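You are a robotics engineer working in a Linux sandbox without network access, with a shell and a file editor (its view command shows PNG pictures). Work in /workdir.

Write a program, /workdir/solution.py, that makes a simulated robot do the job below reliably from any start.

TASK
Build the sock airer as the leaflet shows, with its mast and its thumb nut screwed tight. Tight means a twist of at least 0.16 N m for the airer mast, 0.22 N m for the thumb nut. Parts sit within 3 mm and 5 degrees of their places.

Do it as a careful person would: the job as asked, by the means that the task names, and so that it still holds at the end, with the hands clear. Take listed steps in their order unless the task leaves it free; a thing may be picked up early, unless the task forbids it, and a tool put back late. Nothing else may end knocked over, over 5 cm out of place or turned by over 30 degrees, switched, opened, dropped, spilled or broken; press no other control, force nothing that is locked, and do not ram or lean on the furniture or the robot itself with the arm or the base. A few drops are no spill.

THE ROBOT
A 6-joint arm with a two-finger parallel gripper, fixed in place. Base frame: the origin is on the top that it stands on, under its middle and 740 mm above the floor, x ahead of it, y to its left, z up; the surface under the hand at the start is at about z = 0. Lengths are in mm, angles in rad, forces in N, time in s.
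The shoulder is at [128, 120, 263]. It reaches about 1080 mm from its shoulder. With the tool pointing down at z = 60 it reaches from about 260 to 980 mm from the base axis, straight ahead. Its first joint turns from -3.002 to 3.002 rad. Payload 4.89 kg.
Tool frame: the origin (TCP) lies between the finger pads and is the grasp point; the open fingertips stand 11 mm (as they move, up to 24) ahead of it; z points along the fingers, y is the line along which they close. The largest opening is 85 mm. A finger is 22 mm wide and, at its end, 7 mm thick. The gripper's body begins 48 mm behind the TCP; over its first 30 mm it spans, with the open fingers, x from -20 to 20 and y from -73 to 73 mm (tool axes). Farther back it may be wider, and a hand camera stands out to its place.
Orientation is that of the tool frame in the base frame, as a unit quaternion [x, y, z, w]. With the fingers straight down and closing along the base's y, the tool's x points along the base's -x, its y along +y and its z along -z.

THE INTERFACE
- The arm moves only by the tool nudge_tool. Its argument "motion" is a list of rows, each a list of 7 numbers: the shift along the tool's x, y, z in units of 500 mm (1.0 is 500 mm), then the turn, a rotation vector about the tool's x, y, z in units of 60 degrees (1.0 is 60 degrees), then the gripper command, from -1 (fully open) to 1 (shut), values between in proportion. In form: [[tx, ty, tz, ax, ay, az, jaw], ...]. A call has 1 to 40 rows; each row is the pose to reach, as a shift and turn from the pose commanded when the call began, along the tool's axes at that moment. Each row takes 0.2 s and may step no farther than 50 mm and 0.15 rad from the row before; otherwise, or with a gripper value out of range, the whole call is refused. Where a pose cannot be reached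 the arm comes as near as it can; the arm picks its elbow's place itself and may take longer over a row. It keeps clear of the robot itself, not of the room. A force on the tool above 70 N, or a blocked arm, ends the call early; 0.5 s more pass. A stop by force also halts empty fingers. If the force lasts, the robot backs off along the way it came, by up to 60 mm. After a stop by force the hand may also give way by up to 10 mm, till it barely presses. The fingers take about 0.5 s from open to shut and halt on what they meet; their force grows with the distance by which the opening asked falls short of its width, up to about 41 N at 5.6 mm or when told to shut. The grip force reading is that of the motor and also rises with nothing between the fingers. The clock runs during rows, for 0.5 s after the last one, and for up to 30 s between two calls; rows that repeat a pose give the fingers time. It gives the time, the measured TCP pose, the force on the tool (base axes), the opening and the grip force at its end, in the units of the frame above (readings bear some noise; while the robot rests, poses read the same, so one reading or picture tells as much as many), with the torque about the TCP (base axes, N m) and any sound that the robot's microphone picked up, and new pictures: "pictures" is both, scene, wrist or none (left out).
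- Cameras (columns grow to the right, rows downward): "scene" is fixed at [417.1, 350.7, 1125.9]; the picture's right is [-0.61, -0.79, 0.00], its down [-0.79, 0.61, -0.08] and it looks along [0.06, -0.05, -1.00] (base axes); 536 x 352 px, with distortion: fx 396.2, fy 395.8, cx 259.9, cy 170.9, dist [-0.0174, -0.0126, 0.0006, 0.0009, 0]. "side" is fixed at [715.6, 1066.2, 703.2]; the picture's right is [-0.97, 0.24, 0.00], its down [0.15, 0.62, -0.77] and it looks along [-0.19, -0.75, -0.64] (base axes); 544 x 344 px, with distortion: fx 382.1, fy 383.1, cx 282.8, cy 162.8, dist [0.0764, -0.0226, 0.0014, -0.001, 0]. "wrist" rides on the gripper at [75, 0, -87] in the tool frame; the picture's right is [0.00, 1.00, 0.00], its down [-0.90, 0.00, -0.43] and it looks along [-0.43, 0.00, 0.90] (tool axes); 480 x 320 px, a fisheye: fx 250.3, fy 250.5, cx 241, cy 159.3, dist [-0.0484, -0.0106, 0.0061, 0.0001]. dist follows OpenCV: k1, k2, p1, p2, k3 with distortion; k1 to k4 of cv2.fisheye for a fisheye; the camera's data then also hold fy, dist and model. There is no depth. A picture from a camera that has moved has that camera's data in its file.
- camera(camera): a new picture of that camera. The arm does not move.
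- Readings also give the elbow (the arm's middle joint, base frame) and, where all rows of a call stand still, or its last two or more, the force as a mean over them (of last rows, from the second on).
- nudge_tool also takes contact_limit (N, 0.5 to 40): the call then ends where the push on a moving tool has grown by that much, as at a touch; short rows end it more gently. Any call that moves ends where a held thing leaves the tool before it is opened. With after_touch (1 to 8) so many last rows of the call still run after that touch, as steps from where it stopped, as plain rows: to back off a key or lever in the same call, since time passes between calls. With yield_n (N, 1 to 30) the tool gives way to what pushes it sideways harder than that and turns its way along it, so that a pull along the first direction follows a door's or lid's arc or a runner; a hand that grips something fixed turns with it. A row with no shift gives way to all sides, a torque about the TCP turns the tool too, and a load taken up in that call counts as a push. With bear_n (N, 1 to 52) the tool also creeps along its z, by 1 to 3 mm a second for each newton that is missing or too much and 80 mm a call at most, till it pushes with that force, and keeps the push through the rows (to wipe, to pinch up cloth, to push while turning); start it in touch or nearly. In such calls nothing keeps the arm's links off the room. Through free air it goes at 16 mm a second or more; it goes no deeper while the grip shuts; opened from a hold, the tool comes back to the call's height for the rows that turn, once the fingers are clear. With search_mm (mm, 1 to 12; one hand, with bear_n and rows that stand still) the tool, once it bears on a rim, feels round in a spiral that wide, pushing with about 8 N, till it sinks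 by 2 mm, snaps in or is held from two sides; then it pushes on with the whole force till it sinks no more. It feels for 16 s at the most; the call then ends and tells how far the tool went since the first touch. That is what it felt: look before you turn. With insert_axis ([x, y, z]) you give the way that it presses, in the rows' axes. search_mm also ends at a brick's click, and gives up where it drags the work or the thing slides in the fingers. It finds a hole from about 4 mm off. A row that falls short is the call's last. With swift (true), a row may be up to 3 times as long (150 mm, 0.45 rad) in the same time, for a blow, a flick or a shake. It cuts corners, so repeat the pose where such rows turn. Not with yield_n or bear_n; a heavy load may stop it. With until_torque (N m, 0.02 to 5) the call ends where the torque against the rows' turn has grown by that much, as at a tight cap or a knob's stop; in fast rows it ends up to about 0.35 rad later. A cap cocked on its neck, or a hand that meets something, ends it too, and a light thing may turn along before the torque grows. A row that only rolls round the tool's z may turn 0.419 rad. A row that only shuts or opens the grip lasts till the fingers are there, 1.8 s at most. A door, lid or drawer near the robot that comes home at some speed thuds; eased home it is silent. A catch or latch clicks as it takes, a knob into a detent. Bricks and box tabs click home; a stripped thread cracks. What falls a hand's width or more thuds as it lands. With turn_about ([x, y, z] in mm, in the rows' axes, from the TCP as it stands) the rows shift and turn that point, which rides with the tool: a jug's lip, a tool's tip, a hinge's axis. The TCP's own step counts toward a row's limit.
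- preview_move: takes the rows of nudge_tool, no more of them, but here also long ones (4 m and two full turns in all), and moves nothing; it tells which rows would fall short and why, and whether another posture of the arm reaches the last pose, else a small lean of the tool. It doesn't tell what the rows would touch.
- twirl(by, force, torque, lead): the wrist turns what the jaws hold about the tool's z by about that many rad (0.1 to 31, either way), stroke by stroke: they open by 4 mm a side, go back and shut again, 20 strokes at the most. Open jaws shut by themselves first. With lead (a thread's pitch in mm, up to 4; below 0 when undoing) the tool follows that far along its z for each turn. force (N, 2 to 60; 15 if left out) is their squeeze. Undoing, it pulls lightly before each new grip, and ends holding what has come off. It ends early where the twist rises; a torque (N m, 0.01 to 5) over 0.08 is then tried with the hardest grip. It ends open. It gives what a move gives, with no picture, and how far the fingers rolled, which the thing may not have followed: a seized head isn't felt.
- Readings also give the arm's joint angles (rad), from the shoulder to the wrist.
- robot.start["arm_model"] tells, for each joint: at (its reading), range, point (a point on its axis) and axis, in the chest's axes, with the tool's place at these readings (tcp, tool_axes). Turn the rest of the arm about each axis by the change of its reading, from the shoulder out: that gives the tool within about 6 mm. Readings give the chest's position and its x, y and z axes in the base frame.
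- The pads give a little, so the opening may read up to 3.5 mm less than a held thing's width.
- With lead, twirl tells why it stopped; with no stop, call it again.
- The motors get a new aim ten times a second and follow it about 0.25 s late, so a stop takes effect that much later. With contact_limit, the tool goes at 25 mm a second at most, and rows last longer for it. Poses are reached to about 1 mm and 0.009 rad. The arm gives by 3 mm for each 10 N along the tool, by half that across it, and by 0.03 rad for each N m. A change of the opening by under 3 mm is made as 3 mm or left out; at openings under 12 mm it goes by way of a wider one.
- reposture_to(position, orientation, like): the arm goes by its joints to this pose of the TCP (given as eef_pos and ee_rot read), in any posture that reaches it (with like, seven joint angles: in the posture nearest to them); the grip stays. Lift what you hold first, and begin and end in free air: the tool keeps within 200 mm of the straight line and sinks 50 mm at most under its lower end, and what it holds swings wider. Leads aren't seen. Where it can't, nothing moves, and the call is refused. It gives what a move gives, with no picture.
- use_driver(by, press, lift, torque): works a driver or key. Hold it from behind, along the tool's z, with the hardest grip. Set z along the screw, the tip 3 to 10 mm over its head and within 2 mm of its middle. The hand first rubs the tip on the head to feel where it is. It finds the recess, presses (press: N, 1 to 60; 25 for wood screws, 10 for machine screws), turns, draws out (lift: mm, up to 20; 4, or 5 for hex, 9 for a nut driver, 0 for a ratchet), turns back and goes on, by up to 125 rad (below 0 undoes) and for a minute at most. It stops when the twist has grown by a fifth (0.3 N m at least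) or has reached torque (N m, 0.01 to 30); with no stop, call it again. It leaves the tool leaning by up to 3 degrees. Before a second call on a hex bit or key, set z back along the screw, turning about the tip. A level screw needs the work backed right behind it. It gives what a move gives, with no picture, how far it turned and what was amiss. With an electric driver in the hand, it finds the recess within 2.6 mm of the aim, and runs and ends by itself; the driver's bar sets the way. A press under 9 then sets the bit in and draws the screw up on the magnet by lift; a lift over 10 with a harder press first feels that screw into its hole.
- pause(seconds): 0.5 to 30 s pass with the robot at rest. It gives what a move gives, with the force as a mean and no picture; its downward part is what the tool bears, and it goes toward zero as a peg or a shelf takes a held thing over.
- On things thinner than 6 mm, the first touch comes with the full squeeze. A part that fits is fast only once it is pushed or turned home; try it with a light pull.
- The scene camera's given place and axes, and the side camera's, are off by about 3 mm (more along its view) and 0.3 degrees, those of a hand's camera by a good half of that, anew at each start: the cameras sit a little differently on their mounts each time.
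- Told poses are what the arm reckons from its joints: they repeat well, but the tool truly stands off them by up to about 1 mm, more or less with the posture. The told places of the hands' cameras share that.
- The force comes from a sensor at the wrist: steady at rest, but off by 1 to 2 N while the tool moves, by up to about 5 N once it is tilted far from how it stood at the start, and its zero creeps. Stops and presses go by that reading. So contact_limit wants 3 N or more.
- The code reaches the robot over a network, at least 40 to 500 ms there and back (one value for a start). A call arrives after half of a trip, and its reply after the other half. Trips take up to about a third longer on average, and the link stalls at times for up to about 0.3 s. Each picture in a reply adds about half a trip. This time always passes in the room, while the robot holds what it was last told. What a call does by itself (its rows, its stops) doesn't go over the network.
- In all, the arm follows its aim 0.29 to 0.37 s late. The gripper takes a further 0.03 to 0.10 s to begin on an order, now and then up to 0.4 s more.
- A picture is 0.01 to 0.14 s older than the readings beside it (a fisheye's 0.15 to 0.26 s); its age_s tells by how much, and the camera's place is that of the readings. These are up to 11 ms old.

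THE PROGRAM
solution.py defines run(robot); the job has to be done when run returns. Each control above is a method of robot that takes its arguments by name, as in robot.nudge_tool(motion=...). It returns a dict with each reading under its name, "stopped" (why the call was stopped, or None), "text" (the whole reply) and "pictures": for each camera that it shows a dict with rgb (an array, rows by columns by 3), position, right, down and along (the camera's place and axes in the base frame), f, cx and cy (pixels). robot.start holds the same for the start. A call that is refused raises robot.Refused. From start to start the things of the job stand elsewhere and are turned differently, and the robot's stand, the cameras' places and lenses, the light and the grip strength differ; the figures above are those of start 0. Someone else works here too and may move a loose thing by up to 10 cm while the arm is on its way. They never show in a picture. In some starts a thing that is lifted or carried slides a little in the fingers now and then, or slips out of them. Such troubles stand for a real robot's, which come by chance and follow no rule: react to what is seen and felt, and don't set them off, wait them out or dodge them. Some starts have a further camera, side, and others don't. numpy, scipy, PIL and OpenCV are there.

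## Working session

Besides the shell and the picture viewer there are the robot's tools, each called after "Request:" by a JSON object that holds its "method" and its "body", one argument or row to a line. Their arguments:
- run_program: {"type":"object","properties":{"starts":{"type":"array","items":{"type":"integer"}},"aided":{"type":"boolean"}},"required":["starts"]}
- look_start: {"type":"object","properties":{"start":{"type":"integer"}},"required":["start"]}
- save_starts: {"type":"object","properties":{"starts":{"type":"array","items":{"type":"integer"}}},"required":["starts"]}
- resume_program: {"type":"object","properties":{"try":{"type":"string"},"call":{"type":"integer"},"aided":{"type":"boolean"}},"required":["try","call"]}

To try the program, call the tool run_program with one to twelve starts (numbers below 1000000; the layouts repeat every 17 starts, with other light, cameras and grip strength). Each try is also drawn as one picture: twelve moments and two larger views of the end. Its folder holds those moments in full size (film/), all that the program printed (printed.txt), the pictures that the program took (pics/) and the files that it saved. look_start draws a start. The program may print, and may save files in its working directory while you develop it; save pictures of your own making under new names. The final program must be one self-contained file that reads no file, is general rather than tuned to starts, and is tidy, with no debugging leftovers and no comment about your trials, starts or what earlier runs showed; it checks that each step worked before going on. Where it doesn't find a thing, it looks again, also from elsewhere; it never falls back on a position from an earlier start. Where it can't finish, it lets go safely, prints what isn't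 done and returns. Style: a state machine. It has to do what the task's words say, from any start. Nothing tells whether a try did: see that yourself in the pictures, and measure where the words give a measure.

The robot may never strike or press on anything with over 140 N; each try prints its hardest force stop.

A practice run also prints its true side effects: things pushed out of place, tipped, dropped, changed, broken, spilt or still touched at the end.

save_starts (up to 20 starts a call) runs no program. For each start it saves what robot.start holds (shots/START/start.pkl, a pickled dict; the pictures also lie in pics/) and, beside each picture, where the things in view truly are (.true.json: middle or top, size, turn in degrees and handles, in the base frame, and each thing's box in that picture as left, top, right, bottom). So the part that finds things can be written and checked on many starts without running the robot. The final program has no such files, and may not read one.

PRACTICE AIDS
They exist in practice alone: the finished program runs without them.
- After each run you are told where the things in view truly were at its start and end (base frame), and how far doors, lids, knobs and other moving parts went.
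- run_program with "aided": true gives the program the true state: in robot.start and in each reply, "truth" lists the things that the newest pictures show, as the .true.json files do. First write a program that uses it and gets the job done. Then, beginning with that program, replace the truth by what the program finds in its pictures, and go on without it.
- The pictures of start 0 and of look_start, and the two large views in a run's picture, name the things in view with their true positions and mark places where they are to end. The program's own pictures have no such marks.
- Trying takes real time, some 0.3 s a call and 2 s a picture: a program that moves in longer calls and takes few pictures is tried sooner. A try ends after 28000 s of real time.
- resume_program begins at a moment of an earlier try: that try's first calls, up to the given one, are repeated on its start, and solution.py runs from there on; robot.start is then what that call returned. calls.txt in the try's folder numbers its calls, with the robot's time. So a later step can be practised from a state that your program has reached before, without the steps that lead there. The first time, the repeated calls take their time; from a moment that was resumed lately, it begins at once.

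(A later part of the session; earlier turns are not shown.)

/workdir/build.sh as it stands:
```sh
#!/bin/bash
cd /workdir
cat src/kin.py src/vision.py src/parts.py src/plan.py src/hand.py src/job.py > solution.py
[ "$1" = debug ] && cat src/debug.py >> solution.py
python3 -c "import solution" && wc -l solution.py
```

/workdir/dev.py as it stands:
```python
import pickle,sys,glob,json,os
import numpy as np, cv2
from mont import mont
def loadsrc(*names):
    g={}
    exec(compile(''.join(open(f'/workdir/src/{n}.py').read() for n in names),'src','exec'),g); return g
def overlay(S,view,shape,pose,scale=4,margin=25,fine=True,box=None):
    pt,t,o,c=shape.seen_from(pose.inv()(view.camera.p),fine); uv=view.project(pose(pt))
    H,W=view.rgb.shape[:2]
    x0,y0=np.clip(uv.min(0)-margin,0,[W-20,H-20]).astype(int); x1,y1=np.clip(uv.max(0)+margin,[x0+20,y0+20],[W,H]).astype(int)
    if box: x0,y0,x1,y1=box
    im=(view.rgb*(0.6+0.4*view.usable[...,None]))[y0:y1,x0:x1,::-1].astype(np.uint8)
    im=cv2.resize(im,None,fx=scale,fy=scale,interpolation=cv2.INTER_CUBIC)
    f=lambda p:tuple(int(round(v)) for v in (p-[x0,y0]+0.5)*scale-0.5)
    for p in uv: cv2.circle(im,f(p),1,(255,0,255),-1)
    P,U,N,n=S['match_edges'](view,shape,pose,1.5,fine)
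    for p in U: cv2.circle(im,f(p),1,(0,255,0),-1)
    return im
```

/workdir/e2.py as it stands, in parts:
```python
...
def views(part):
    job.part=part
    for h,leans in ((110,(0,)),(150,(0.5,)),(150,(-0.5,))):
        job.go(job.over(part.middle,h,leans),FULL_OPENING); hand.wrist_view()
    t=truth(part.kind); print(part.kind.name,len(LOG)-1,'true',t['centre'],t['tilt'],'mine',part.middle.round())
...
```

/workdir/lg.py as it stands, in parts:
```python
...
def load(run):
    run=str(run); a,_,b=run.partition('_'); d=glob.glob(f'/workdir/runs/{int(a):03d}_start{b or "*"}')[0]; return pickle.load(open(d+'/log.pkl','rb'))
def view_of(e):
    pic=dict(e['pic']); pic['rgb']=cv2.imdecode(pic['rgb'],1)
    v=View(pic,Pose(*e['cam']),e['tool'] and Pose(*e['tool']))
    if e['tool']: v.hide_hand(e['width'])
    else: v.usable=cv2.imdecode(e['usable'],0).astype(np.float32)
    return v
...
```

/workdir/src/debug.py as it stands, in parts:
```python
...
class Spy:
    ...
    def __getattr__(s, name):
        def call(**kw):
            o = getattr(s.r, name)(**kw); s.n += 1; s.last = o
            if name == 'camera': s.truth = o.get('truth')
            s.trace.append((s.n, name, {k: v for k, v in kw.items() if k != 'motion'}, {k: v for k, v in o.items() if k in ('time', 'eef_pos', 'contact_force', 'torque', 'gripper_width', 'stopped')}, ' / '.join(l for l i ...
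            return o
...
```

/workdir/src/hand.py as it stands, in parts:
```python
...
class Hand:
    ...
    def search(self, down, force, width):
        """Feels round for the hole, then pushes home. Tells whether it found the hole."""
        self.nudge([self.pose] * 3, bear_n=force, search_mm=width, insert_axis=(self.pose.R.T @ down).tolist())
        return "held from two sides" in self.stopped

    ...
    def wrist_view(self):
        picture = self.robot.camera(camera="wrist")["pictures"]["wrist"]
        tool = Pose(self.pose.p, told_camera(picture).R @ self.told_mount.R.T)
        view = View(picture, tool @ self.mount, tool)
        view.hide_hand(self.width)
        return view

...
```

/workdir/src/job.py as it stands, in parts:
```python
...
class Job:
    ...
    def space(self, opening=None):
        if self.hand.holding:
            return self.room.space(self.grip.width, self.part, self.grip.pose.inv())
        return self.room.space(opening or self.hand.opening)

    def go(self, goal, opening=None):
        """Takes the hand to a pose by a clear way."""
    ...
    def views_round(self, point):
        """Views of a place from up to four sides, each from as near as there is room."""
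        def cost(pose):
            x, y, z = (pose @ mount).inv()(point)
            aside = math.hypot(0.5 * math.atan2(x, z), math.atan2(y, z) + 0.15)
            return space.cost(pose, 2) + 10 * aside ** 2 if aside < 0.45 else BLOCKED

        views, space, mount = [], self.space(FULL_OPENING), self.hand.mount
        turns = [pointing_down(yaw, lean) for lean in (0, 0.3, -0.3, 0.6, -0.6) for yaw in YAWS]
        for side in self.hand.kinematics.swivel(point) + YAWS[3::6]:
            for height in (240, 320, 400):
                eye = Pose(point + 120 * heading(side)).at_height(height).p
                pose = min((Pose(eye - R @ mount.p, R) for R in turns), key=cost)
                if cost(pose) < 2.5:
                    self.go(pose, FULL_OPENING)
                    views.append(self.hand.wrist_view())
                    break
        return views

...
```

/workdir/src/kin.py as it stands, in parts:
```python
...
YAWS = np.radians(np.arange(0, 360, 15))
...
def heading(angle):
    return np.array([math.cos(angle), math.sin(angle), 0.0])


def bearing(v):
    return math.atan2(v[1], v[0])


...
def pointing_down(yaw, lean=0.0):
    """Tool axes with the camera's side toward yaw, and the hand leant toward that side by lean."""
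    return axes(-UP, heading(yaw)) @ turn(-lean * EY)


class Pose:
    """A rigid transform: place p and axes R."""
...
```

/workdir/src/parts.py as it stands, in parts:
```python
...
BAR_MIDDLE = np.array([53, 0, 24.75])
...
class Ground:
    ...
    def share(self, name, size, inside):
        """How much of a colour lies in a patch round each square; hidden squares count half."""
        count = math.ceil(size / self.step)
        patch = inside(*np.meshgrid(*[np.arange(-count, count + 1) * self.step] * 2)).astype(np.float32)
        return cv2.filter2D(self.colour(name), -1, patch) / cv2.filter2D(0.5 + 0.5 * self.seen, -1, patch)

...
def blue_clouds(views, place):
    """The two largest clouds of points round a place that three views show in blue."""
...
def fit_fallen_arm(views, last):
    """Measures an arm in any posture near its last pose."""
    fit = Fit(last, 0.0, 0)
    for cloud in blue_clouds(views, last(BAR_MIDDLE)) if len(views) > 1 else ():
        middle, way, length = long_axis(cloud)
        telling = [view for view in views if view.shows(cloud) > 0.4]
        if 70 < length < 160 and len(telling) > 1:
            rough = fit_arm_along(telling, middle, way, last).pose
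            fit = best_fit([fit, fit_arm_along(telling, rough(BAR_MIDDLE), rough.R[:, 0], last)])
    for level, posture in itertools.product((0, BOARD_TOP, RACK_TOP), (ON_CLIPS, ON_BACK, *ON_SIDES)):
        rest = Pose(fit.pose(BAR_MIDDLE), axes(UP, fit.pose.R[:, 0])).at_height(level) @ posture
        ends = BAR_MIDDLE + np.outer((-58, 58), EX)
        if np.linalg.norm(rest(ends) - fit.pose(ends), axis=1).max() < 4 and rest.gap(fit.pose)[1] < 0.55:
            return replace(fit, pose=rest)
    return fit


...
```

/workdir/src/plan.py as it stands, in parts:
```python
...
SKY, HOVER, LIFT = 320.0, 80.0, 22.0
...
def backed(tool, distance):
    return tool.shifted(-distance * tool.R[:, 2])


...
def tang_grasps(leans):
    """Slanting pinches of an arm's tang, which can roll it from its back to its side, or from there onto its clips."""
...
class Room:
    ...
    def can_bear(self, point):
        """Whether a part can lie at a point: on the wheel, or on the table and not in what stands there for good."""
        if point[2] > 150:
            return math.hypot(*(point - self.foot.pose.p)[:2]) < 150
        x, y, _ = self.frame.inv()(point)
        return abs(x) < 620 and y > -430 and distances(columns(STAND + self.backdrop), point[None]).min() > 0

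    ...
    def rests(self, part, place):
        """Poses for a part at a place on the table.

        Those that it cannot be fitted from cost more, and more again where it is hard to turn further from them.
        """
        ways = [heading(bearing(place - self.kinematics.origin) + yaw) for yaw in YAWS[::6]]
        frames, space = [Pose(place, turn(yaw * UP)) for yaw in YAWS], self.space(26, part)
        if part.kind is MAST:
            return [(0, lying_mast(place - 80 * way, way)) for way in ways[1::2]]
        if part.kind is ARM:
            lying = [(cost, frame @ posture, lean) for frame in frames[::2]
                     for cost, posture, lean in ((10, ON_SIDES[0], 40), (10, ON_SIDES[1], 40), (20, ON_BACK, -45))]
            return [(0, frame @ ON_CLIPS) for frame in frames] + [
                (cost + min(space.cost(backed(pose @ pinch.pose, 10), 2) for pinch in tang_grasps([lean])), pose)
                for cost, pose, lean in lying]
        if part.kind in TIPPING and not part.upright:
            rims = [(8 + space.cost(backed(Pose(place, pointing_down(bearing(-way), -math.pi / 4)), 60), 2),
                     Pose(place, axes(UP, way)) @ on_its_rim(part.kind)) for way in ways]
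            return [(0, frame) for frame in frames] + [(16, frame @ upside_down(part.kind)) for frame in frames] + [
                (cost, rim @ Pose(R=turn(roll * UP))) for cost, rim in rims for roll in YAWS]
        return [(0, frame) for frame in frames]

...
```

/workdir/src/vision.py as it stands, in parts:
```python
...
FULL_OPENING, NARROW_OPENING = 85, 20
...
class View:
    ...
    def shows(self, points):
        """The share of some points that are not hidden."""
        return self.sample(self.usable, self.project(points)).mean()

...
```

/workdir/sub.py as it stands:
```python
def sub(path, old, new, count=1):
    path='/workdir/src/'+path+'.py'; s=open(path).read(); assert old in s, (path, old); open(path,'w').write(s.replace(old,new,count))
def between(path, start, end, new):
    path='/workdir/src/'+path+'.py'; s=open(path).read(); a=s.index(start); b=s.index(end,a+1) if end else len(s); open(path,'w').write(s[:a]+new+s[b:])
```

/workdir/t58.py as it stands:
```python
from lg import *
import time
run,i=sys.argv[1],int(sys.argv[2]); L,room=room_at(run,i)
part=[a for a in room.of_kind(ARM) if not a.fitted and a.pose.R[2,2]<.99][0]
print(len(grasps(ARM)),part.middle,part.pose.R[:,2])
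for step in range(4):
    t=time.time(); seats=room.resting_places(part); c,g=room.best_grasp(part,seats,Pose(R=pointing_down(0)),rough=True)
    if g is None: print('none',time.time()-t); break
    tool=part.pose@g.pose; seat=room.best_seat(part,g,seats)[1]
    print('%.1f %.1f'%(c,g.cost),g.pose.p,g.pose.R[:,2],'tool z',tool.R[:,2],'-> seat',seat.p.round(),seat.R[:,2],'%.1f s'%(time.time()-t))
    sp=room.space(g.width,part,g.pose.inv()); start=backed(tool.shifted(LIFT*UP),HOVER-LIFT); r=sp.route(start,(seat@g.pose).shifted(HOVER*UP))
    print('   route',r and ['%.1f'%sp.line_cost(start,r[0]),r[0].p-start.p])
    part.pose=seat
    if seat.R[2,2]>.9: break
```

```bash
cd /workdir; cat > p26.py <<'E'
from sub import *
sub('parts','''        telling = [view for view in views if view.shows(cloud) > 0.4]
''','''        telling = [view for view in views if view.shows(cloud) > 0.4 and view.share("blue", cloud) > 0.2]
''')
sub('job','''                    self.go(pose, FULL_OPENING)
                    views.append(self.hand.wrist_view())
''','''                    with contextlib.suppress(OutOfReach):
                        self.go(pose, FULL_OPENING)
                    views.append(self.hand.wrist_view())
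''')
sub('plan','''                (cost + min(space.cost(backed(pose @ pinch.pose, 10), 2) for pinch in tang_grasps([lean])), pose)
                for cost, pose, lean in lying]
''','''                (cost + min(approach(pose @ pinch.pose) for pinch in tang_grasps([lean])), pose)
                for cost, pose, lean in lying]
''')
sub('plan','''            rims = [(8 + space.cost(backed(Pose(place, pointing_down(bearing(-way), -math.pi / 4)), 60), 2),
''','''            rims = [(8 + approach(backed(Pose(place, pointing_down(bearing(-way), -math.pi / 4)), 50)),
''')
sub('plan','''        ways = [heading(bearing(place - self.kinematics.origin) + yaw) for yaw in YAWS[::6]]
        frames, space''','''        def approach(tool):
            return max(space.cost(backed(tool, distance), 2) for distance in (10, HOVER + 20))

        ways = [heading(bearing(place - self.kinematics.origin) + yaw) for yaw in YAWS[::6]]
        frames, space''')
sub('plan','abs(x) < 620 and y > -430','abs(x) < 680 and y > -540')
E
python3 p26.py; ./build.sh debug; cat > t71.py <<'E'
from lg import *
import time
# blue share of each view on the logged fallen-arm fits
for run in sys.argv[1:]:
    L,_=load(run)
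    for i,e in enumerate(L):
        if 'fallen' in e:
            n,p,R=e['fallen'][:3]; views=[view_of(x) for x in L[i-n+1:i+1]]
            if n<2: continue
            for c in blue_clouds(views,Pose(p,R)(BAR_MIDDLE))[:1]:
                print(run,i,len(c),['%.2f/%.2f'%(v.shows(c),v.share('blue',c)) for v in views])
E
python3 t71.py 47_8 47_13 | head -50; python3 t71.py 47_12 | head -6; python3 t58.py 47_10 153 2>&1 | tail -8
```

```text
2032 solution.py
47_8 67 465 ['1.00/0.94', '0.94/0.90', '1.00/0.93', '1.00/0.60']
47_8 81 2685 ['1.00/0.92', '1.00/0.93', '1.00/0.91', '1.00/0.77']
47_8 85 2665 ['1.00/0.90', '1.00/0.94', '1.00/0.90', '1.00/0.77']
47_8 111 3199 ['1.00/0.92', '1.00/0.88', '1.00/0.82', '1.00/0.91']
47_8 115 3131 ['1.00/0.90', '1.00/0.93', '1.00/0.83', '1.00/0.91']
47_8 123 2254 ['1.00/0.85', '0.55/0.67', '1.00/0.81', '1.00/0.95']
47_8 131 1321 ['1.00/0.86', '0.37/0.49', '1.00/0.86', '1.00/0.96']
47_8 141 2490 ['1.00/0.78', '1.00/0.96', '1.00/0.91', '1.00/0.86']
47_8 147 2705 ['1.00/0.93', '1.00/0.79', '1.00/0.91', '1.00/0.78']
47_8 153 2373 ['1.00/0.87', '1.00/0.88', '1.00/0.80', '1.00/0.89']
47_8 161 2431 ['1.00/0.82', '1.00/0.92', '1.00/0.78', '1.00/0.91']
47_8 167 2258 ['1.00/0.90', '1.00/0.92', '1.00/0.86', '1.00/0.90']
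47_8 175 2437 ['1.00/0.94', '1.00/0.78', '1.00/0.92', '1.00/0.80']
47_8 181 2564 ['1.00/0.82', '1.00/0.94', '1.00/0.76', '1.00/0.88']
47_8 187 2431 ['1.00/0.95', '1.00/0.93', '1.00/0.94', '0.99/0.76']
47_8 193 2332 ['1.00/0.92', '1.00/0.88', '1.00/0.87', '1.00/0.84']
47_8 201 2212 ['1.00/0.93', '1.00/0.95', '1.00/0.90', '1.00/0.80']
47_8 207 2641 ['1.00/0.80', '1.00/0.94', '1.00/0.74', '1.00/0.91']
47_8 225 2859 ['0.99/0.91', '1.00/0.86']
47_13 72 3183 ['1.00/0.96', '1.00/0.71', '0.97/0.85', '1.00/0.78']
47_13 80 1043 ['1.00/0.71', '1.00/0.64', '0.42/0.56', '1.00/0.75']
47_13 88 2634 ['1.00/0.85', '1.00/0.92', '1.00/0.90', '1.00/0.69']
47_13 99 2111 ['1.00/0.67', '1.00/0.53', '0.92/0.77', '1.00/0.96']
47_13 105 2385 ['1.00/0.79', '1.00/0.91', '1.00/0.81', '1.00/0.95']
47_13 110 2336 ['1.00/0.79', '1.00/0.53', '1.00/0.95', '1.00/0.82']
47_13 116 1870 ['1.00/0.60', '1.00/0.51', '0.72/0.74', '1.00/0.96']
47_13 122 1818 ['1.00/0.71', '1.00/0.65', '1.00/0.80', '1.00/0.94']
47_13 130 2427 ['1.00/0.79', '1.00/0.91', '1.00/0.82', '1.00/0.95']
47_13 135 1949 ['1.00/0.76', '1.00/0.69', '1.00/0.94', '1.00/0.84']
47_13 143 1656 ['1.00/0.78', '1.00/0.66', '0.67/0.65', '1.00/0.93']
47_13 151 2466 ['1.00/0.82', '1.00/0.90', '1.00/0.78', '1.00/0.95']
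47_13 156 2592 ['1.00/0.78', '1.00/0.91', '1.00/0.80', '1.00/0.94']
47_13 161 2451 ['1.00/0.81', '1.00/0.91', '1.00/0.79', '1.00/0.95']
47_13 167 2493 ['1.00/0.81', '1.00/0.90', '1.00/0.78', '1.00/0.94']
47_13 173 2473 ['1.00/0.80', '1.00/0.90', '1.00/0.79', '1.00/0.95']
47_13 179 2541 ['1.00/0.78', '1.00/0.90', '1.00/0.80', '1.00/0.94']
47_13 184 2450 ['1.00/0.81', '1.00/0.91', '1.00/0.80', '1.00/0.95']
47_13 190 2434 ['1.00/0.81', '1.00/0.90', '1.00/0.80', '1.00/0.95']
47_13 195 2477 ['1.00/0.80', '1.00/0.91', '1.00/0.80', '1.00/0.95']
47_13 201 2539 ['1.00/0.80', '1.00/0.90', '1.00/0.78', '1.00/0.95']
47_12 80 2149 ['1.00/0.97', '1.00/0.00', '1.00/0.97', '1.00/0.97']
47_12 94 3947 ['1.00/0.83', '1.00/0.85', '1.00/0.76', '1.00/0.95']
47_12 98 2356 ['1.00/0.96', '1.00/0.00', '1.00/0.96', '1.00/0.98']
47_12 112 3887 ['1.00/0.83', '1.00/0.84', '1.00/0.76', '1.00/0.95']
47_12 116 2361 ['1.00/0.97', '1.00/0.00', '1.00/0.96', '1.00/0.98']
47_12 130 3897 ['1.00/0.82', '1.00/0.84', '1.00/0.77', '1.00/0.95']
3376 [752.86 -83.89   4.17] [ 1. -0.  0.]
13.7 2.2 [20.5  21.5  24.75] [ 0. -1. -0.] tool z [ 0.  0. -1.] -> seat [814. -71.   4.] [-0.5   0.87  0.  ] 1.7 s
   route ['0.0', array([0., 0., 0.])]
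6.8 5.0 [ 0.   22.46 18.13] [-0.   -0.77 -0.64] tool z [ 0.32 -0.56 -0.77] -> seat [702. -76.   9.] [0. 0. 1.] 0.9 s
   route ['0.0', array([0., 0., 0.])]
```

```bash
cd /workdir; cat t68.py; ls runs | awk -F_ '{print $1}' | uniq -c | tail -12
```

```text
from lg import *
import types,time
for d in sorted(glob.glob('runs/039*')+glob.glob('runs/04[01]*')):
    run=d.split('/')[1].replace('_start','_'); L,_=load(run); k=[i for i,e in enumerate(L) if e['state']=='CALIBRATE'][-1]+1
    st=pickle.load(open('/workdir/shots/%d/start.pkl'%(int(run.split('_')[1])%17),'rb'))
    job=Job.__new__(Job); job.room=Room(Kinematics(st)); job.hand=types.SimpleNamespace(kinematics=job.room.kinematics); job.surveyed=survey_views(L)
    t=time.time(); job.lay_out()
    print(run,[None if p.pose is None or e[2] is None else int(np.linalg.norm(p.middle-Pose(*e[2])(p.kind.middle))) for p,e in zip(job.room.parts,L[k]['parts']) if p.kind is not ARM],'%.0f s'%(time.time()-t),end=' | ')
      1 036
      1 037
      1 038
     12 039
     12 040
      8 041
      1 042
      1 043
      1 044
      1 045
     12 046
      9 047
```

```bash
cd /workdir; sed -i "s/glob.glob('runs\/039\*')+glob.glob('runs\/04\[01\]\*')/glob.glob('runs\/040*')+glob.glob('runs\/046*')/" t68.py; timeout 560 python3 t68.py; : > inject.txt; cp -r src src_bak_048
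```

```text
040_52 [14, 0, 0, 0, 0, 0] 4 s | 040_56 [9, 0, 0, 0, 0, 0] 4 s | 040_62 [4, 0, 0, 0, 3, 0] 4 s | 040_64 [3, 0, 0, 0, 0, 0] 5 s | 040_65 [5, 0, 0, 0, 0, 0] 5 s | 040_66 [2, 0, 0, 0, 0, 0] 4 s | 040_67 [7, 0, 4, 0, 0, 0] 4 s | 040_68 [5, 0, 4, 0, 0, 0] 4 s | 040_69 [4, 0, 0, 0, 0, 0] 4 s | 040_70 [0, 0, 5, 0, 0, 0] 4 s | 040_71 [3, 0, 0, 0, 2, 2] 4 s | 040_72 [4, 0, 0, 0, 0, 0] 4 s | 046_73 [3, 0, 2, 0, 2, 0] 7 s | 046_74 [3, 0, 2, 0, 0, 0] 7 s | 046_75 [2, 0, 0, 0, 0, 0] 7 s | 046_76 [3, 0, 0, 0, 0, 0] 7 s | 046_77 [2, 0, 0, 0, 0, 0] 7 s | 046_78 [1, 0, 0, 0, 0, 0] 7 s | 046_79 [2, 0, 3, 0, 0, 0] 7 s | 046_80 [8, 0, 0, 0, 0, 0] 7 s | 046_81 [1, 0, 0, 0, 0, 0] 6 s | 046_82 [4, 0, 0, 0, 0, 0] 7 s | 046_86 [5, 0, 0, 0, 0, 0] 5 s | 046_88 [4, 0, 1, 0, 0, 0] 7 s | 
```

Request:
{"method": "run_program", "body": {
  "starts": [89,90,91,92,93,94,95,96,97,98,99,100]
}}

```text
start 89: the program ran to its end; ended at 831 s after 261 calls; force stops 0; side effects: none; picture: runs/048_start89/film.png
truly, at the start (base frame, mm): airer foot middle [631.0, 98.0, 25.0], turned 51.0 degrees; drip dish middle [541.0, 335.0, 11.0], turned -128.0 degrees; slotted crown middle [699.0, 560.0, 12.0], turned -84.0 degrees; airer arm middle [914.0, 326.0, 34.0], turned -45.0 degrees; airer arm middle [885.0, 296.0, 34.0], turned -45.0 degrees; airer arm middle [855.0, 266.0, 34.0], turned -45.0 degrees; airer arm middle [547.0, -42.0, 34.0], turned -45.0 degrees; airer arm middle [517.0, -72.0, 34.0], turned -45.0 degrees; airer arm middle [487.0, -101.0, 34.0], turned -45.0 degrees; locking disc middle [387.0, 225.0, 4.0], turned 41.0 degrees; airer mast middle [486.0, -235.0, 15.0], turned -157.0 degrees; thumb nut middle [344.0, -138.0, 13.0], turned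 87.0 degrees
truly, at the end (base frame, mm): airer foot middle [631.0, 98.0, 25.0], turned 51.0 degrees; drip dish middle [631.0, 98.0, 25.0], turned -129.0 degrees; slotted crown middle [631.0, 98.0, 183.0], turned -25.0 degrees; airer arm middle [636.0, 26.0, 189.0], turned -86.0 degrees; airer arm middle [625.0, 170.0, 189.0], turned 94.0 degrees; airer arm middle [691.0, 139.0, 189.0], turned 34.0 degrees; airer arm middle [566.0, 129.0, 189.0], turned 154.0 degrees; airer arm middle [696.0, 66.0, 189.0], turned -26.0 degrees; airer arm middle [571.0, 57.0, 189.0], turned -146.0 degrees; locking disc middle [631.0, 98.0, 213.0], turned 22.0 degrees; airer mast middle [631.0, 98.0, 133.0], turned 4.0 degrees; thumb nut middle [631.0, 98.0, 230.0], turned 74.0 degrees; sock airer leaflet middle [810.0, -67.0, 133.0], turned -136.0 degrees
calls 261 views 65 real 948 s

start 90: the program ran to its end; ended at 803 s after 292 calls; force stops 0; side effects: none; picture: runs/048_start90/film.png
truly, at the start (base frame, mm): airer foot middle [486.0, 242.0, 25.0], turned -40.0 degrees; drip dish middle [675.0, 151.0, 11.0], turned 143.0 degrees; slotted crown middle [545.0, 395.0, 12.0], turned 16.0 degrees; airer arm middle [879.0, 291.0, 34.0], turned -45.0 degrees; airer arm middle [849.0, 261.0, 34.0], turned -45.0 degrees; airer arm middle [820.0, 231.0, 34.0], turned -45.0 degrees; airer arm middle [511.0, -77.0, 34.0], turned -45.0 degrees; airer arm middle [482.0, -107.0, 34.0], turned -45.0 degrees; airer arm middle [452.0, -136.0, 34.0], turned -45.0 degrees; locking disc middle [369.0, 143.0, 4.0], turned 71.0 degrees; airer mast middle [558.0, 28.0, 15.0], turned -66.0 degrees; thumb nut middle [389.0, -175.0, 13.0], turned -52.0 degrees
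truly, at the end (base frame, mm): airer foot middle [486.0, 242.0, 25.0], turned -40.0 degrees; drip dish middle [486.0, 242.0, 25.0], turned 143.0 degrees; slotted crown middle [486.0, 242.0, 183.0], turned 47.0 degrees; airer arm middle [507.0, 173.0, 189.0], turned -73.0 degrees; airer arm middle [536.0, 294.0, 189.0], turned 46.0 degrees; airer arm middle [556.0, 226.0, 189.0], turned -13.0 degrees; airer arm middle [416.0, 259.0, 189.0], turned 167.0 degrees; airer arm middle [436.0, 190.0, 189.0], turned -133.0 degrees; airer arm middle [465.0, 312.0, 189.0], turned 107.0 degrees; locking disc middle [485.0, 242.0, 213.0], turned 41.0 degrees; airer mast middle [486.0, 242.0, 133.0], turned 25.0 degrees; thumb nut middle [486.0, 242.0, 230.0], turned -67.0 degrees
calls 292 views 67 real 905 s

start 91: the program ran to its end; ended at 908 s after 336 calls; force stops 0; side effects: none; picture: runs/048_start91/film.png
truly, at the start (base frame, mm): airer foot middle [509.0, -264.0, 25.0], turned -179.0 degrees; drip dish middle [693.0, -219.0, 11.0], turned -177.0 degrees; slotted crown middle [604.0, -419.0, 12.0], turned 96.0 degrees; airer arm middle [877.0, -416.0, 34.0], turned -90.0 degrees; airer arm middle [835.0, -416.0, 34.0], turned -90.0 degrees; airer arm middle [793.0, -416.0, 34.0], turned -90.0 degrees; airer arm middle [357.0, -416.0, 34.0], turned -90.0 degrees; airer arm middle [315.0, -416.0, 34.0], turned -90.0 degrees; airer arm middle [273.0, -416.0, 34.0], turned -90.0 degrees; locking disc middle [184.0, -265.0, 8.0], turned -13.0 degrees; airer mast middle [358.0, -106.0, 15.0], turned -86.0 degrees; thumb nut middle [140.0, -410.0, 13.0], turned -146.0 degrees
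truly, at the end (base frame, mm): airer foot middle [509.0, -264.0, 25.0], turned -179.0 degrees; drip dish middle [509.0, -264.0, 25.0], turned -178.0 degrees; slotted crown middle [509.0, -264.0, 183.0], turned 113.0 degrees; airer arm middle [464.0, -322.0, 189.0], turned -127.0 degrees; airer arm middle [580.0, -274.0, 189.0], turned -8.0 degrees; airer arm middle [437.0, -255.0, 189.0], turned 172.0 degrees; airer arm middle [553.0, -207.0, 189.0], turned 52.0 degrees; airer arm middle [481.0, -198.0, 189.0], turned 112.0 degrees; airer arm middle [536.0, -331.0, 189.0], turned -67.0 degrees; locking disc middle [508.0, -264.0, 213.0], turned -30.0 degrees; airer mast middle [509.0, -264.0, 133.0], turned -25.0 degrees; thumb nut middle [508.0, -264.0, 230.0], turned -173.0 degrees; sock airer leaflet middle [643.0, -604.0, 133.0], turned 175.0 degrees
grasp, arm: it slipped out of the fingers
aim, arm: it has swung in the fingers
set_aside, arm: it slipped out of the fingers
calls 336 views 86 real 1017 s

start 92: the program ran to its end; ended at 744 s after 274 calls; force stops 0; side effects: none; picture: runs/048_start92/film.png
truly, at the start (base frame, mm): airer foot middle [492.0, 301.0, 25.0], turned -106.0 degrees; drip dish middle [598.0, 512.0, 11.0], turned -90.0 degrees; slotted crown middle [933.0, 536.0, 12.0], turned -97.0 degrees; airer arm middle [844.0, 397.0, 34.0], turned -45.0 degrees; airer arm middle [814.0, 367.0, 34.0], turned -45.0 degrees; airer arm middle [784.0, 337.0, 34.0], turned -45.0 degrees; airer arm middle [476.0, 29.0, 34.0], turned -45.0 degrees; airer arm middle [446.0, -1.0, 34.0], turned -45.0 degrees; airer arm middle [416.0, -30.0, 34.0], turned -45.0 degrees; locking disc middle [646.0, 225.0, 4.0],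 turned -166.0 degrees; airer mast middle [375.0, -131.0, 15.0], turned -160.0 degrees; thumb nut middle [366.0, 184.0, 21.0], turned -141.0 degrees; wool rinse flask cap middle [476.0, -295.0, 177.0], turned -133.0 degrees; wool rinse flask middle [476.0, -295.0, 93.0], turned -133.0 degrees; sock airer leaflet middle [780.0, 70.0, 133.0], turned -134.0 degrees; washing line carton middle [384.0, -389.0, 40.0], turned -133.0 degrees
truly, at the end (base frame, mm): airer foot middle [492.0, 301.0, 25.0], turned -106.0 degrees; drip dish middle [492.0, 300.0, 25.0], turned -90.0 degrees; slotted crown middle [492.0, 301.0, 183.0], turned -13.0 degrees; airer arm middle [512.0, 232.0, 189.0], turned -74.0 degrees; airer arm middle [542.0, 354.0, 189.0], turned 46.0 degrees; airer arm middle [562.0, 284.0, 189.0], turned -14.0 degrees; airer arm middle [421.0, 319.0, 189.0], turned 166.0 degrees; airer arm middle [441.0, 249.0, 189.0], turned -134.0 degrees; airer arm middle [471.0, 371.0, 189.0], turned 106.0 degrees; locking disc middle [492.0, 302.0, 213.0], turned 158.0 degrees; airer mast middle [492.0, 301.0, 133.0], turned 60.0 degrees; thumb nut middle [492.0, 301.0, 230.0], turned -179.0 degrees; sock airer leaflet middle [780.0, 70.0, 133.0], turned -134.0 degrees
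calls 274 views 65 real 894 s

start 93: the program ran to its end; ended at 794 s after 272 calls; force stops 0; side effects: none; picture: runs/048_start93/film.png
truly, at the start (base frame, mm): airer foot middle [497.0, 90.0, 25.0], turned -44.0 degrees; drip dish middle [462.0, 559.0, 11.0], turned 64.0 degrees; slotted crown middle [657.0, 166.0, 12.0], turned -116.0 degrees; airer arm middle [773.0, 326.0, 34.0], turned -45.0 degrees; airer arm middle [743.0, 296.0, 34.0], turned -45.0 degrees; airer arm middle [714.0, 266.0, 34.0], turned -45.0 degrees; airer arm middle [405.0, -42.0, 34.0], turned -45.0 degrees; airer arm middle [375.0, -71.0, 34.0], turned -45.0 degrees; airer arm middle [346.0, -101.0, 34.0], turned -45.0 degrees; locking disc middle [580.0, 300.0, 4.0], turned 84.0 degrees; airer mast middle [377.0, 107.0, 15.0], turned -115.0 degrees; thumb nut middle [294.0, 183.0, 13.0], turned 98.0 degrees; wool rinse flask cap middle [405.0, -366.0, 177.0], turned -133.0 degrees; wool rinse flask middle [405.0, -366.0, 93.0], turned -133.0 degrees; sock airer leaflet middle [669.0, -64.0, 133.0], turned -135.0 degrees
truly, at the end (base frame, mm): airer foot middle [497.0, 90.0, 25.0], turned -44.0 degrees; drip dish middle [498.0, 89.0, 25.0], turned 64.0 degrees; slotted crown middle [497.0, 90.0, 183.0], turned -86.0 degrees; airer arm middle [492.0, 162.0, 189.0], turned 94.0 degrees; airer arm middle [502.0, 17.0, 189.0], turned -86.0 degrees; airer arm middle [562.0, 58.0, 189.0], turned -26.0 degrees; airer arm middle [437.0, 49.0, 189.0], turned -146.0 degrees; airer arm middle [557.0, 130.0, 189.0], turned 34.0 degrees; airer arm middle [432.0, 121.0, 189.0], turned 154.0 degrees; locking disc middle [497.0, 90.0, 213.0], turned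 61.0 degrees; airer mast middle [497.0, 90.0, 133.0], turned 49.0 degrees; thumb nut middle [497.0, 90.0, 230.0], turned 64.0 degrees; sock airer leaflet middle [669.0, -64.0, 133.0], turned -135.0 degrees
calls 272 views 65 real 1000 s

start 94: the program ran to its end; ended at 859 s after 291 calls; force stops 0; side effects: none; picture: runs/048_start94/film.png
truly, at the start (base frame, mm): airer foot middle [485.0, -277.0, 25.0], turned -137.0 degrees; drip dish middle [718.0, -127.0, 11.0], turned -38.0 degrees; slotted crown middle [909.0, -249.0, 12.0], turned 109.0 degrees; airer arm middle [827.0, -366.0, 34.0], turned -90.0 degrees; airer arm middle [785.0, -366.0, 34.0], turned -90.0 degrees; airer arm middle [743.0, -366.0, 34.0], turned -90.0 degrees; airer arm middle [307.0, -366.0, 34.0], turned -90.0 degrees; airer arm middle [265.0, -366.0, 34.0], turned -90.0 degrees; airer arm middle [223.0, -366.0, 34.0], turned -90.0 degrees; locking disc middle [515.0, -97.0, 4.0], turned 12.0 degrees; airer mast middle [102.0, -254.0, 16.0], turned 16.0 degrees; thumb nut middle [177.0, -361.0, 15.0], turned -1.0 degrees
truly, at the end (base frame, mm): airer foot middle [485.0, -277.0, 25.0], turned -138.0 degrees; drip dish middle [485.0, -277.0, 25.0], turned -38.0 degrees; slotted crown middle [485.0, -277.0, 184.0], turned 104.0 degrees; airer arm middle [537.0, -228.0, 189.0], turned 43.0 degrees; airer arm middle [433.0, -327.0, 189.0], turned -136.0 degrees; airer arm middle [416.0, -256.0, 189.0], turned 163.0 degrees; airer arm middle [468.0, -207.0, 189.0], turned 104.0 degrees; airer arm middle [502.0, -347.0, 189.0], turned -76.0 degrees; airer arm middle [554.0, -298.0, 189.0], turned -17.0 degrees; locking disc middle [485.0, -277.0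, 213.0], turned -17.0 degrees; airer mast middle [485.0, -277.0, 134.0], turned 2.0 degrees; thumb nut middle [485.0, -277.0, 230.0], turned -15.0 degrees; sock airer leaflet middle [515.0, -544.0, 133.0], turned -178.0 degrees
grasp, mast: there is no room to take it
calls 291 views 66 real 923 s

start 95: the program ran to its end; ended at 775 s after 260 calls; force stops 0; side effects: none; picture: runs/048_start95/film.png
truly, at the start (base frame, mm): airer foot middle [584.0, -316.0, 25.0], turned 95.0 degrees; drip dish middle [954.0, -131.0, 11.0], turned 136.0 degrees; slotted crown middle [972.0, -409.0, 12.0], turned -122.0 degrees; airer arm middle [877.0, -416.0, 34.0], turned -90.0 degrees; airer arm middle [835.0, -416.0, 34.0], turned -90.0 degrees; airer arm middle [793.0, -416.0, 34.0], turned -90.0 degrees; airer arm middle [357.0, -416.0, 34.0], turned -90.0 degrees; airer arm middle [315.0, -416.0, 34.0], turned -90.0 degrees; airer arm middle [273.0, -416.0, 34.0], turned -90.0 degrees; locking disc middle [314.0, -131.0, 4.0], turned 125.0 degrees; airer mast middle [454.0, -122.0, 15.0], turned -54.0 degrees; thumb nut middle [556.0, -471.0, 13.0], turned -89.0 degrees; wool rinse flask cap middle [128.0, -645.0, 177.0], turned -178.0 degrees; wool rinse flask middle [128.0, -645.0, 93.0], turned -178.0 degrees; sock airer leaflet middle [544.0, -619.0, 133.0], turned -177.0 degrees; washing line carton middle [-3.0, -646.0, 40.0], turned -178.0 degrees
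truly, at the end (base frame, mm): airer foot middle [584.0, -316.0, 25.0], turned 94.0 degrees; drip dish middle [585.0, -316.0, 25.0], turned 136.0 degrees; slotted crown middle [584.0, -316.0, 183.0], turned -139.0 degrees; airer arm middle [530.0, -363.0, 189.0], turned -139.0 degrees; airer arm middle [570.0, -245.0, 189.0], turned 101.0 degrees; airer arm middle [516.0, -292.0, 189.0], turned 161.0 degrees; airer arm middle [652.0, -340.0, 189.0], turned -19.0 degrees; airer arm middle [598.0, -387.0, 189.0], turned -79.0 degrees; airer arm middle [639.0, -269.0, 189.0], turned 41.0 degrees; locking disc middle [584.0, -315.0, 213.0], turned 91.0 degrees; airer mast middle [584.0, -316.0, 133.0], turned -41.0 degrees; thumb nut middle [584.0, -316.0, 230.0], turned -131.0 degrees; sock airer leaflet middle [544.0, -619.0, 133.0], turned -177.0 degrees
calls 260 views 65 real 926 s

start 96: the program ran to its end; ended at 804 s after 292 calls; force stops 0; side effects: none; picture: runs/048_start96/film.png
truly, at the start (base frame, mm): airer foot middle [476.0, 289.0, 25.0], turned 43.0 degrees; drip dish middle [668.0, 190.0, 11.0], turned -12.0 degrees; slotted crown middle [767.0, 500.0, 12.0], turned 88.0 degrees; airer arm middle [844.0, 326.0, 34.0], turned -45.0 degrees; airer arm middle [814.0, 296.0, 34.0], turned -45.0 degrees; airer arm middle [784.0, 267.0, 34.0], turned -45.0 degrees; airer arm middle [476.0, -42.0, 34.0], turned -45.0 degrees; airer arm middle [446.0, -71.0, 34.0], turned -45.0 degrees; airer arm middle [416.0, -101.0, 34.0], turned -45.0 degrees; locking disc middle [523.0, 131.0, 4.0], turned 13.0 degrees; airer mast middle [523.0, -17.0, 18.0], turned -164.0 degrees; thumb nut middle [294.0, -4.0, 21.0], turned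 -179.0 degrees; sock airer leaflet middle [765.0, -23.0, 133.0], turned -135.0 degrees
truly, at the end (base frame, mm): airer foot middle [476.0, 289.0, 25.0], turned 43.0 degrees; drip dish middle [475.0, 289.0, 25.0], turned -13.0 degrees; slotted crown middle [476.0, 289.0, 183.0], turned 170.0 degrees; airer arm middle [452.0, 357.0, 189.0], turned 110.0 degrees; airer arm middle [405.0, 301.0, 189.0], turned 170.0 degrees; airer arm middle [429.0, 234.0, 189.0], turned -130.0 degrees; airer arm middle [523.0, 344.0, 189.0], turned 50.0 degrees; airer arm middle [547.0, 275.0, 189.0], turned -11.0 degrees; airer arm middle [500.0, 221.0, 189.0], turned -70.0 degrees; locking disc middle [475.0, 289.0, 213.0], turned -19.0 degrees; airer mast middle [476.0, 289.0, 133.0], turned 17.0 degrees; thumb nut middle [476.0, 289.0, 230.0], turned 144.0 degrees
calls 292 views 65 real 1023 s

start 97: the program ran to its end; ended at 808 s after 273 calls; force stops 0; side effects: none; picture: runs/048_start97/film.png
truly, at the start (base frame, mm): airer foot middle [428.0, 318.0, 25.0], turned -98.0 degrees; drip dish middle [591.0, 573.0, 11.0], turned 119.0 degrees; slotted crown middle [603.0, 161.0, 12.0], turned 85.0 degrees; airer arm middle [844.0, 397.0, 34.0], turned -45.0 degrees; airer arm middle [814.0, 367.0, 34.0], turned -45.0 degrees; airer arm middle [784.0, 337.0, 34.0], turned -45.0 degrees; airer arm middle [476.0, 29.0, 34.0], turned -45.0 degrees; airer arm middle [446.0, -1.0, 34.0], turned -45.0 degrees; airer arm middle [416.0, -30.0, 34.0], turned -45.0 degrees; locking disc middle [543.0, 62.0, 4.0], turned 16.0 degrees; airer mast middle [359.0, -68.0, 15.0], turned 162.0 degrees; thumb nut middle [536.0, -123.0, 13.0], turned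 172.0 degrees
truly, at the end (base frame, mm): airer foot middle [428.0, 319.0, 25.0], turned -98.0 degrees; drip dish middle [428.0, 318.0, 25.0], turned 115.0 degrees; slotted crown middle [429.0, 318.0, 183.0], turned 92.0 degrees; airer arm middle [427.0, 391.0, 189.0], turned 91.0 degrees; airer arm middle [430.0, 246.0, 189.0], turned -89.0 degrees; airer arm middle [492.0, 283.0, 189.0], turned -29.0 degrees; airer arm middle [367.0, 281.0, 189.0], turned -149.0 degrees; airer arm middle [490.0, 356.0, 189.0], turned 31.0 degrees; airer arm middle [365.0, 353.0, 189.0], turned 151.0 degrees; locking disc middle [428.0, 318.0, 213.0], turned -34.0 degrees; airer mast middle [428.0, 319.0, 133.0], turned 28.0 degrees; thumb nut middle [428.0, 319.0, 230.0], turned 120.0 degrees
calls 273 views 67 real 985 s

start 98: the program ran to its end; ended at 857 s after 290 calls; force stops 0; side effects: none; picture: runs/048_start98/film.png
truly, at the start (base frame, mm): airer foot middle [398.0, -488.0, 25.0], turned 161.0 degrees; drip dish middle [104.0, -513.0, 11.0], turned -135.0 degrees; slotted crown middle [186.0, -349.0, 12.0], turned 3.0 degrees; airer arm middle [416.0, -223.0, 34.0], turned 0.0 degrees; airer arm middle [416.0, -265.0, 34.0], turned 0.0 degrees; airer arm middle [416.0, -307.0, 34.0], turned 0.0 degrees; airer arm middle [416.0, -743.0, 34.0], turned 0.0 degrees; airer arm middle [416.0, -785.0, 34.0], turned 0.0 degrees; airer arm middle [416.0, -827.0, 34.0], turned 0.0 degrees; locking disc middle [302.0, -738.0, 9.0], turned 135.0 degrees; airer mast middle [351.0, -887.0, 17.0], turned -45.0 degrees; thumb nut middle [126.0, -795.0, 13.0], turned 42.0 degrees; sock airer leaflet middle [633.0, -463.0, 133.0], turned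 -89.0 degrees
truly, at the end (base frame, mm): airer foot middle [398.0, -488.0, 25.0], turned 161.0 degrees; drip dish middle [399.0, -488.0, 25.0], turned -135.0 degrees; slotted crown middle [398.0, -488.0, 183.0], turned -38.0 degrees; airer arm middle [454.0, -533.0, 189.0], turned -39.0 degrees; airer arm middle [387.0, -559.0, 189.0], turned -99.0 degrees; airer arm middle [409.0, -416.0, 189.0], turned 81.0 degrees; airer arm middle [341.0, -442.0, 189.0], turned 141.0 degrees; airer arm middle [465.0, -462.0, 189.0], turned 21.0 degrees; airer arm middle [330.0, -514.0, 189.0], turned -159.0 degrees; locking disc middle [398.0, -487.0, 213.0], turned 119.0 degrees; airer mast middle [398.0, -488.0, 133.0], turned 115.0 degrees; thumb nut middle [398.0, -488.0, 230.0], turned 2.0 degrees; sock airer leaflet middle [633.0, -463.0, 133.0], turned -89.0 degrees
calls 290 views 63 real 1008 s

start 99: the program ran to its end; ended at 741 s after 298 calls; force stops 0; side effects: none; picture: runs/048_start99/film.png
truly, at the start (base frame, mm): airer foot middle [634.0, 98.0, 25.0], turned 45.0 degrees; drip dish middle [624.0, 458.0, 11.0], turned 76.0 degrees; slotted crown middle [816.0, 598.0, 12.0], turned 167.0 degrees; airer arm middle [914.0, 326.0, 34.0], turned -45.0 degrees; airer arm middle [885.0, 296.0, 34.0], turned -45.0 degrees; airer arm middle [855.0, 267.0, 34.0], turned -45.0 degrees; airer arm middle [547.0, -42.0, 34.0], turned -45.0 degrees; airer arm middle [517.0, -71.0, 34.0], turned -45.0 degrees; airer arm middle [487.0, -101.0, 34.0], turned -45.0 degrees; locking disc middle [606.0, 277.0, 4.0], turned -43.0 degrees; airer mast middle [499.0, 38.0, 23.0], turned 0.0 degrees; thumb nut middle [407.0, -157.0, 13.0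], turned 113.0 degrees; wool rinse flask cap middle [547.0, -366.0, 177.0], turned -133.0 degrees; wool rinse flask middle [547.0, -366.0, 93.0], turned -133.0 degrees
truly, at the end (base frame, mm): airer foot middle [633.0, 97.0, 25.0], turned 45.0 degrees; drip dish middle [632.0, 96.0, 25.0], turned 76.0 degrees; slotted crown middle [633.0, 96.0, 183.0], turned -154.0 degrees; airer arm middle [638.0, 168.0, 189.0], turned 86.0 degrees; airer arm middle [628.0, 24.0, 189.0], turned -94.0 degrees; airer arm middle [698.0, 128.0, 189.0], turned 26.0 degrees; airer arm middle [573.0, 137.0, 189.0], turned 146.0 degrees; airer arm middle [693.0, 56.0, 189.0], turned -34.0 degrees; airer arm middle [568.0, 65.0, 189.0], turned -154.0 degrees; locking disc middle [633.0, 97.0, 213.0], turned -76.0 degrees; airer mast middle [633.0, 97.0, 133.0], turned 25.0 degrees; thumb nut middle [633.0, 97.0, 230.0], turned 83.0 degrees; sock airer leaflet middle [857.0, -5.0, 133.0], turned -140.0 degrees
calls 298 views 65 real 876 s

start 100: the program ran to its end; ended at 930 s after 283 calls; force stops 0; side effects: none; picture: runs/048_start100/film.png
truly, at the start (base frame, mm): airer foot middle [539.0, 210.0, 25.0], turned 164.0 degrees; drip dish middle [615.0, 526.0, 11.0], turned 127.0 degrees; slotted crown middle [854.0, 385.0, 12.0], turned 148.0 degrees; airer arm middle [773.0, 326.0, 34.0], turned -45.0 degrees; airer arm middle [743.0, 296.0, 34.0], turned -45.0 degrees; airer arm middle [714.0, 266.0, 34.0], turned -45.0 degrees; airer arm middle [405.0, -42.0, 34.0], turned -45.0 degrees; airer arm middle [375.0, -71.0, 34.0], turned -45.0 degrees; airer arm middle [346.0, -101.0, 34.0], turned -45.0 degrees; locking disc middle [342.0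, 230.0, 4.0], turned 112.0 degrees; airer mast middle [466.0, -7.0, 15.0], turned -92.0 degrees; thumb nut middle [214.0, -124.0, 13.0], turned -25.0 degrees; wool rinse flask cap middle [405.0, -366.0, 177.0], turned -133.0 degrees; wool rinse flask middle [405.0, -366.0, 93.0], turned -133.0 degrees; washing line carton middle [313.0, -459.0, 40.0], turned -133.0 degrees; sock airer leaflet middle [746.0, 12.0, 133.0], turned -135.0 degrees
truly, at the end (base frame, mm): airer foot middle [539.0, 210.0, 25.0], turned 164.0 degrees; drip dish middle [539.0, 209.0, 25.0], turned 124.0 degrees; slotted crown middle [539.0, 210.0, 183.0], turned -161.0 degrees; airer arm middle [485.0, 258.0, 189.0], turned 139.0 degrees; airer arm middle [607.0, 233.0, 189.0], turned 19.0 degrees; airer arm middle [471.0, 187.0, 189.0], turned -161.0 degrees; airer arm middle [593.0, 162.0, 189.0], turned -41.0 degrees; airer arm middle [524.0, 139.0, 189.0], turned -101.0 degrees; airer arm middle [553.0, 281.0, 189.0], turned 79.0 degrees; locking disc middle [539.0, 210.0, 213.0], turned 59.0 degrees; airer mast middle [539.0, 210.0, 133.0], turned 4.0 degrees; thumb nut middle [539.0, 210.0, 230.0], turned -90.0 degrees; sock airer leaflet middle [746.0, 12.0, 133.0], turned -135.0 degrees
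calls 283 views 65 real 1097 s
```

```bash
cd /workdir; grep -h -o "heard: [a-z ]*" runs/04[068]_*/log.txt | sort | uniq -c; grep -h twirl runs/048_start89/log.txt | cut -c1-330; python3 - <<'E'
from lg import *
import re
for d in sorted(glob.glob('runs/048*')):
    run=d.split('/')[1].replace('_start','_'); L,T=load(run)
    tw=[t for t in T if t[1]=='twirl']
    print(run,[( re.search(r'fingers rolled: ([-\d.]+)',t[4]).group(1), (t[3]['stopped'] or '-')[:0]+('T' if 'rose to' in (t[3]['stopped'] or '') else '')) for t in tw], 'maxF %.0f'%max(np.linalg.norm(t[3]['contact_force']) for t in T if 'contact_force' in t[3]))
print(tw[-1][3]['stopped'],tw[-1][4])
E
```

```text
      1 heard: thud
      3 heard: thud 
    #80 twirl [631.1, 97.1, 184.7] F [0.6, -0.1, -0.2] w 38.4 |  // mean force: [0.25, 0.01, -0.31] / fingers rolled: 16.581 / strokes: 6 
    #81 twirl [631.3, 97.5, 182.4] F [0.7, -0.1, -0.2] w 38.4 | the twist at the wrist rose to the torque asked for // mean force: [0.46, 0.13, -0.23] / fingers rolled: 10.018 / strokes: 8 
    #254 twirl [631.0, 97.3, 249.9] F [-0.4, 0.0, -0.4] w 50.9 |  // mean force: [-0.35, -0.01, -0.51] / fingers rolled: 17.802 / strokes: 7 
    #255 twirl [630.8, 97.3, 246.5] F [0.2, -0.4, -0.5] w 50.9 |  // mean force: [0.06, -0.37, -0.49] / fingers rolled: 15.882 / strokes: 6 
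    #256 twirl [631.2, 97.6, 246.3] F [0.0, 0.3, -0.5] w 50.9 | the twist at the wrist rose to the torque asked for // mean force: [0.12, 0.2, -0.65] / fingers rolled: 3.927 / strokes: 4 
048_100 [('16.581', ''), ('10.245', 'T'), ('17.977', ''), ('15.708', ''), ('4.992', 'T')] maxF 14
048_89 [('16.581', ''), ('10.018', 'T'), ('17.802', ''), ('15.882', ''), ('3.927', 'T')] maxF 35
048_90 [('16.755', ''), ('9.896', 'T'), ('16.057', ''), ('15.708', ''), ('5.288', 'T')] maxF 25
048_91 [('16.755', ''), ('10.402', 'T'), ('19.897', ''), ('15.708', ''), ('2.234', 'T')] maxF 28
048_92 [('16.755', ''), ('11.048', 'T'), ('16.93', ''), ('15.708', ''), ('5.568', 'T')] maxF 4
048_93 [('16.93', ''), ('10.21', 'T'), ('19.722', ''), ('15.708', ''), ('2.199', 'T')] maxF 5
048_94 [('19.722', ''), ('5.306', 'T'), ('19.199', ''), ('15.708', ''), ('2.234', 'T')] maxF 31
048_95 [('16.755', ''), ('10.594', 'T'), ('17.279', ''), ('15.708', ''), ('5.079', 'T')] maxF 15
048_96 [('16.755', ''), ('10.716', 'T'), ('18.326', ''), ('15.708', ''), ('4.084', 'T')] maxF 28
048_97 [('16.93', ''), ('10.228', 'T'), ('17.628', ''), ('15.708', ''), ('4.852', 'T')] maxF 30
048_98 [('19.722', ''), ('6.981', 'T'), ('15.882', ''), ('15.708', ''), ('6.388', 'T')] maxF 27
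048_99 [('16.755', ''), ('10.14', 'T'), ('19.373', ''), ('15.708', ''), ('2.251', 'T')] maxF 23
the twist at the wrist rose to the torque asked for mean force: [0.83, 1.21, 0.83] / fingers rolled: 2.251 / strokes: 3
```

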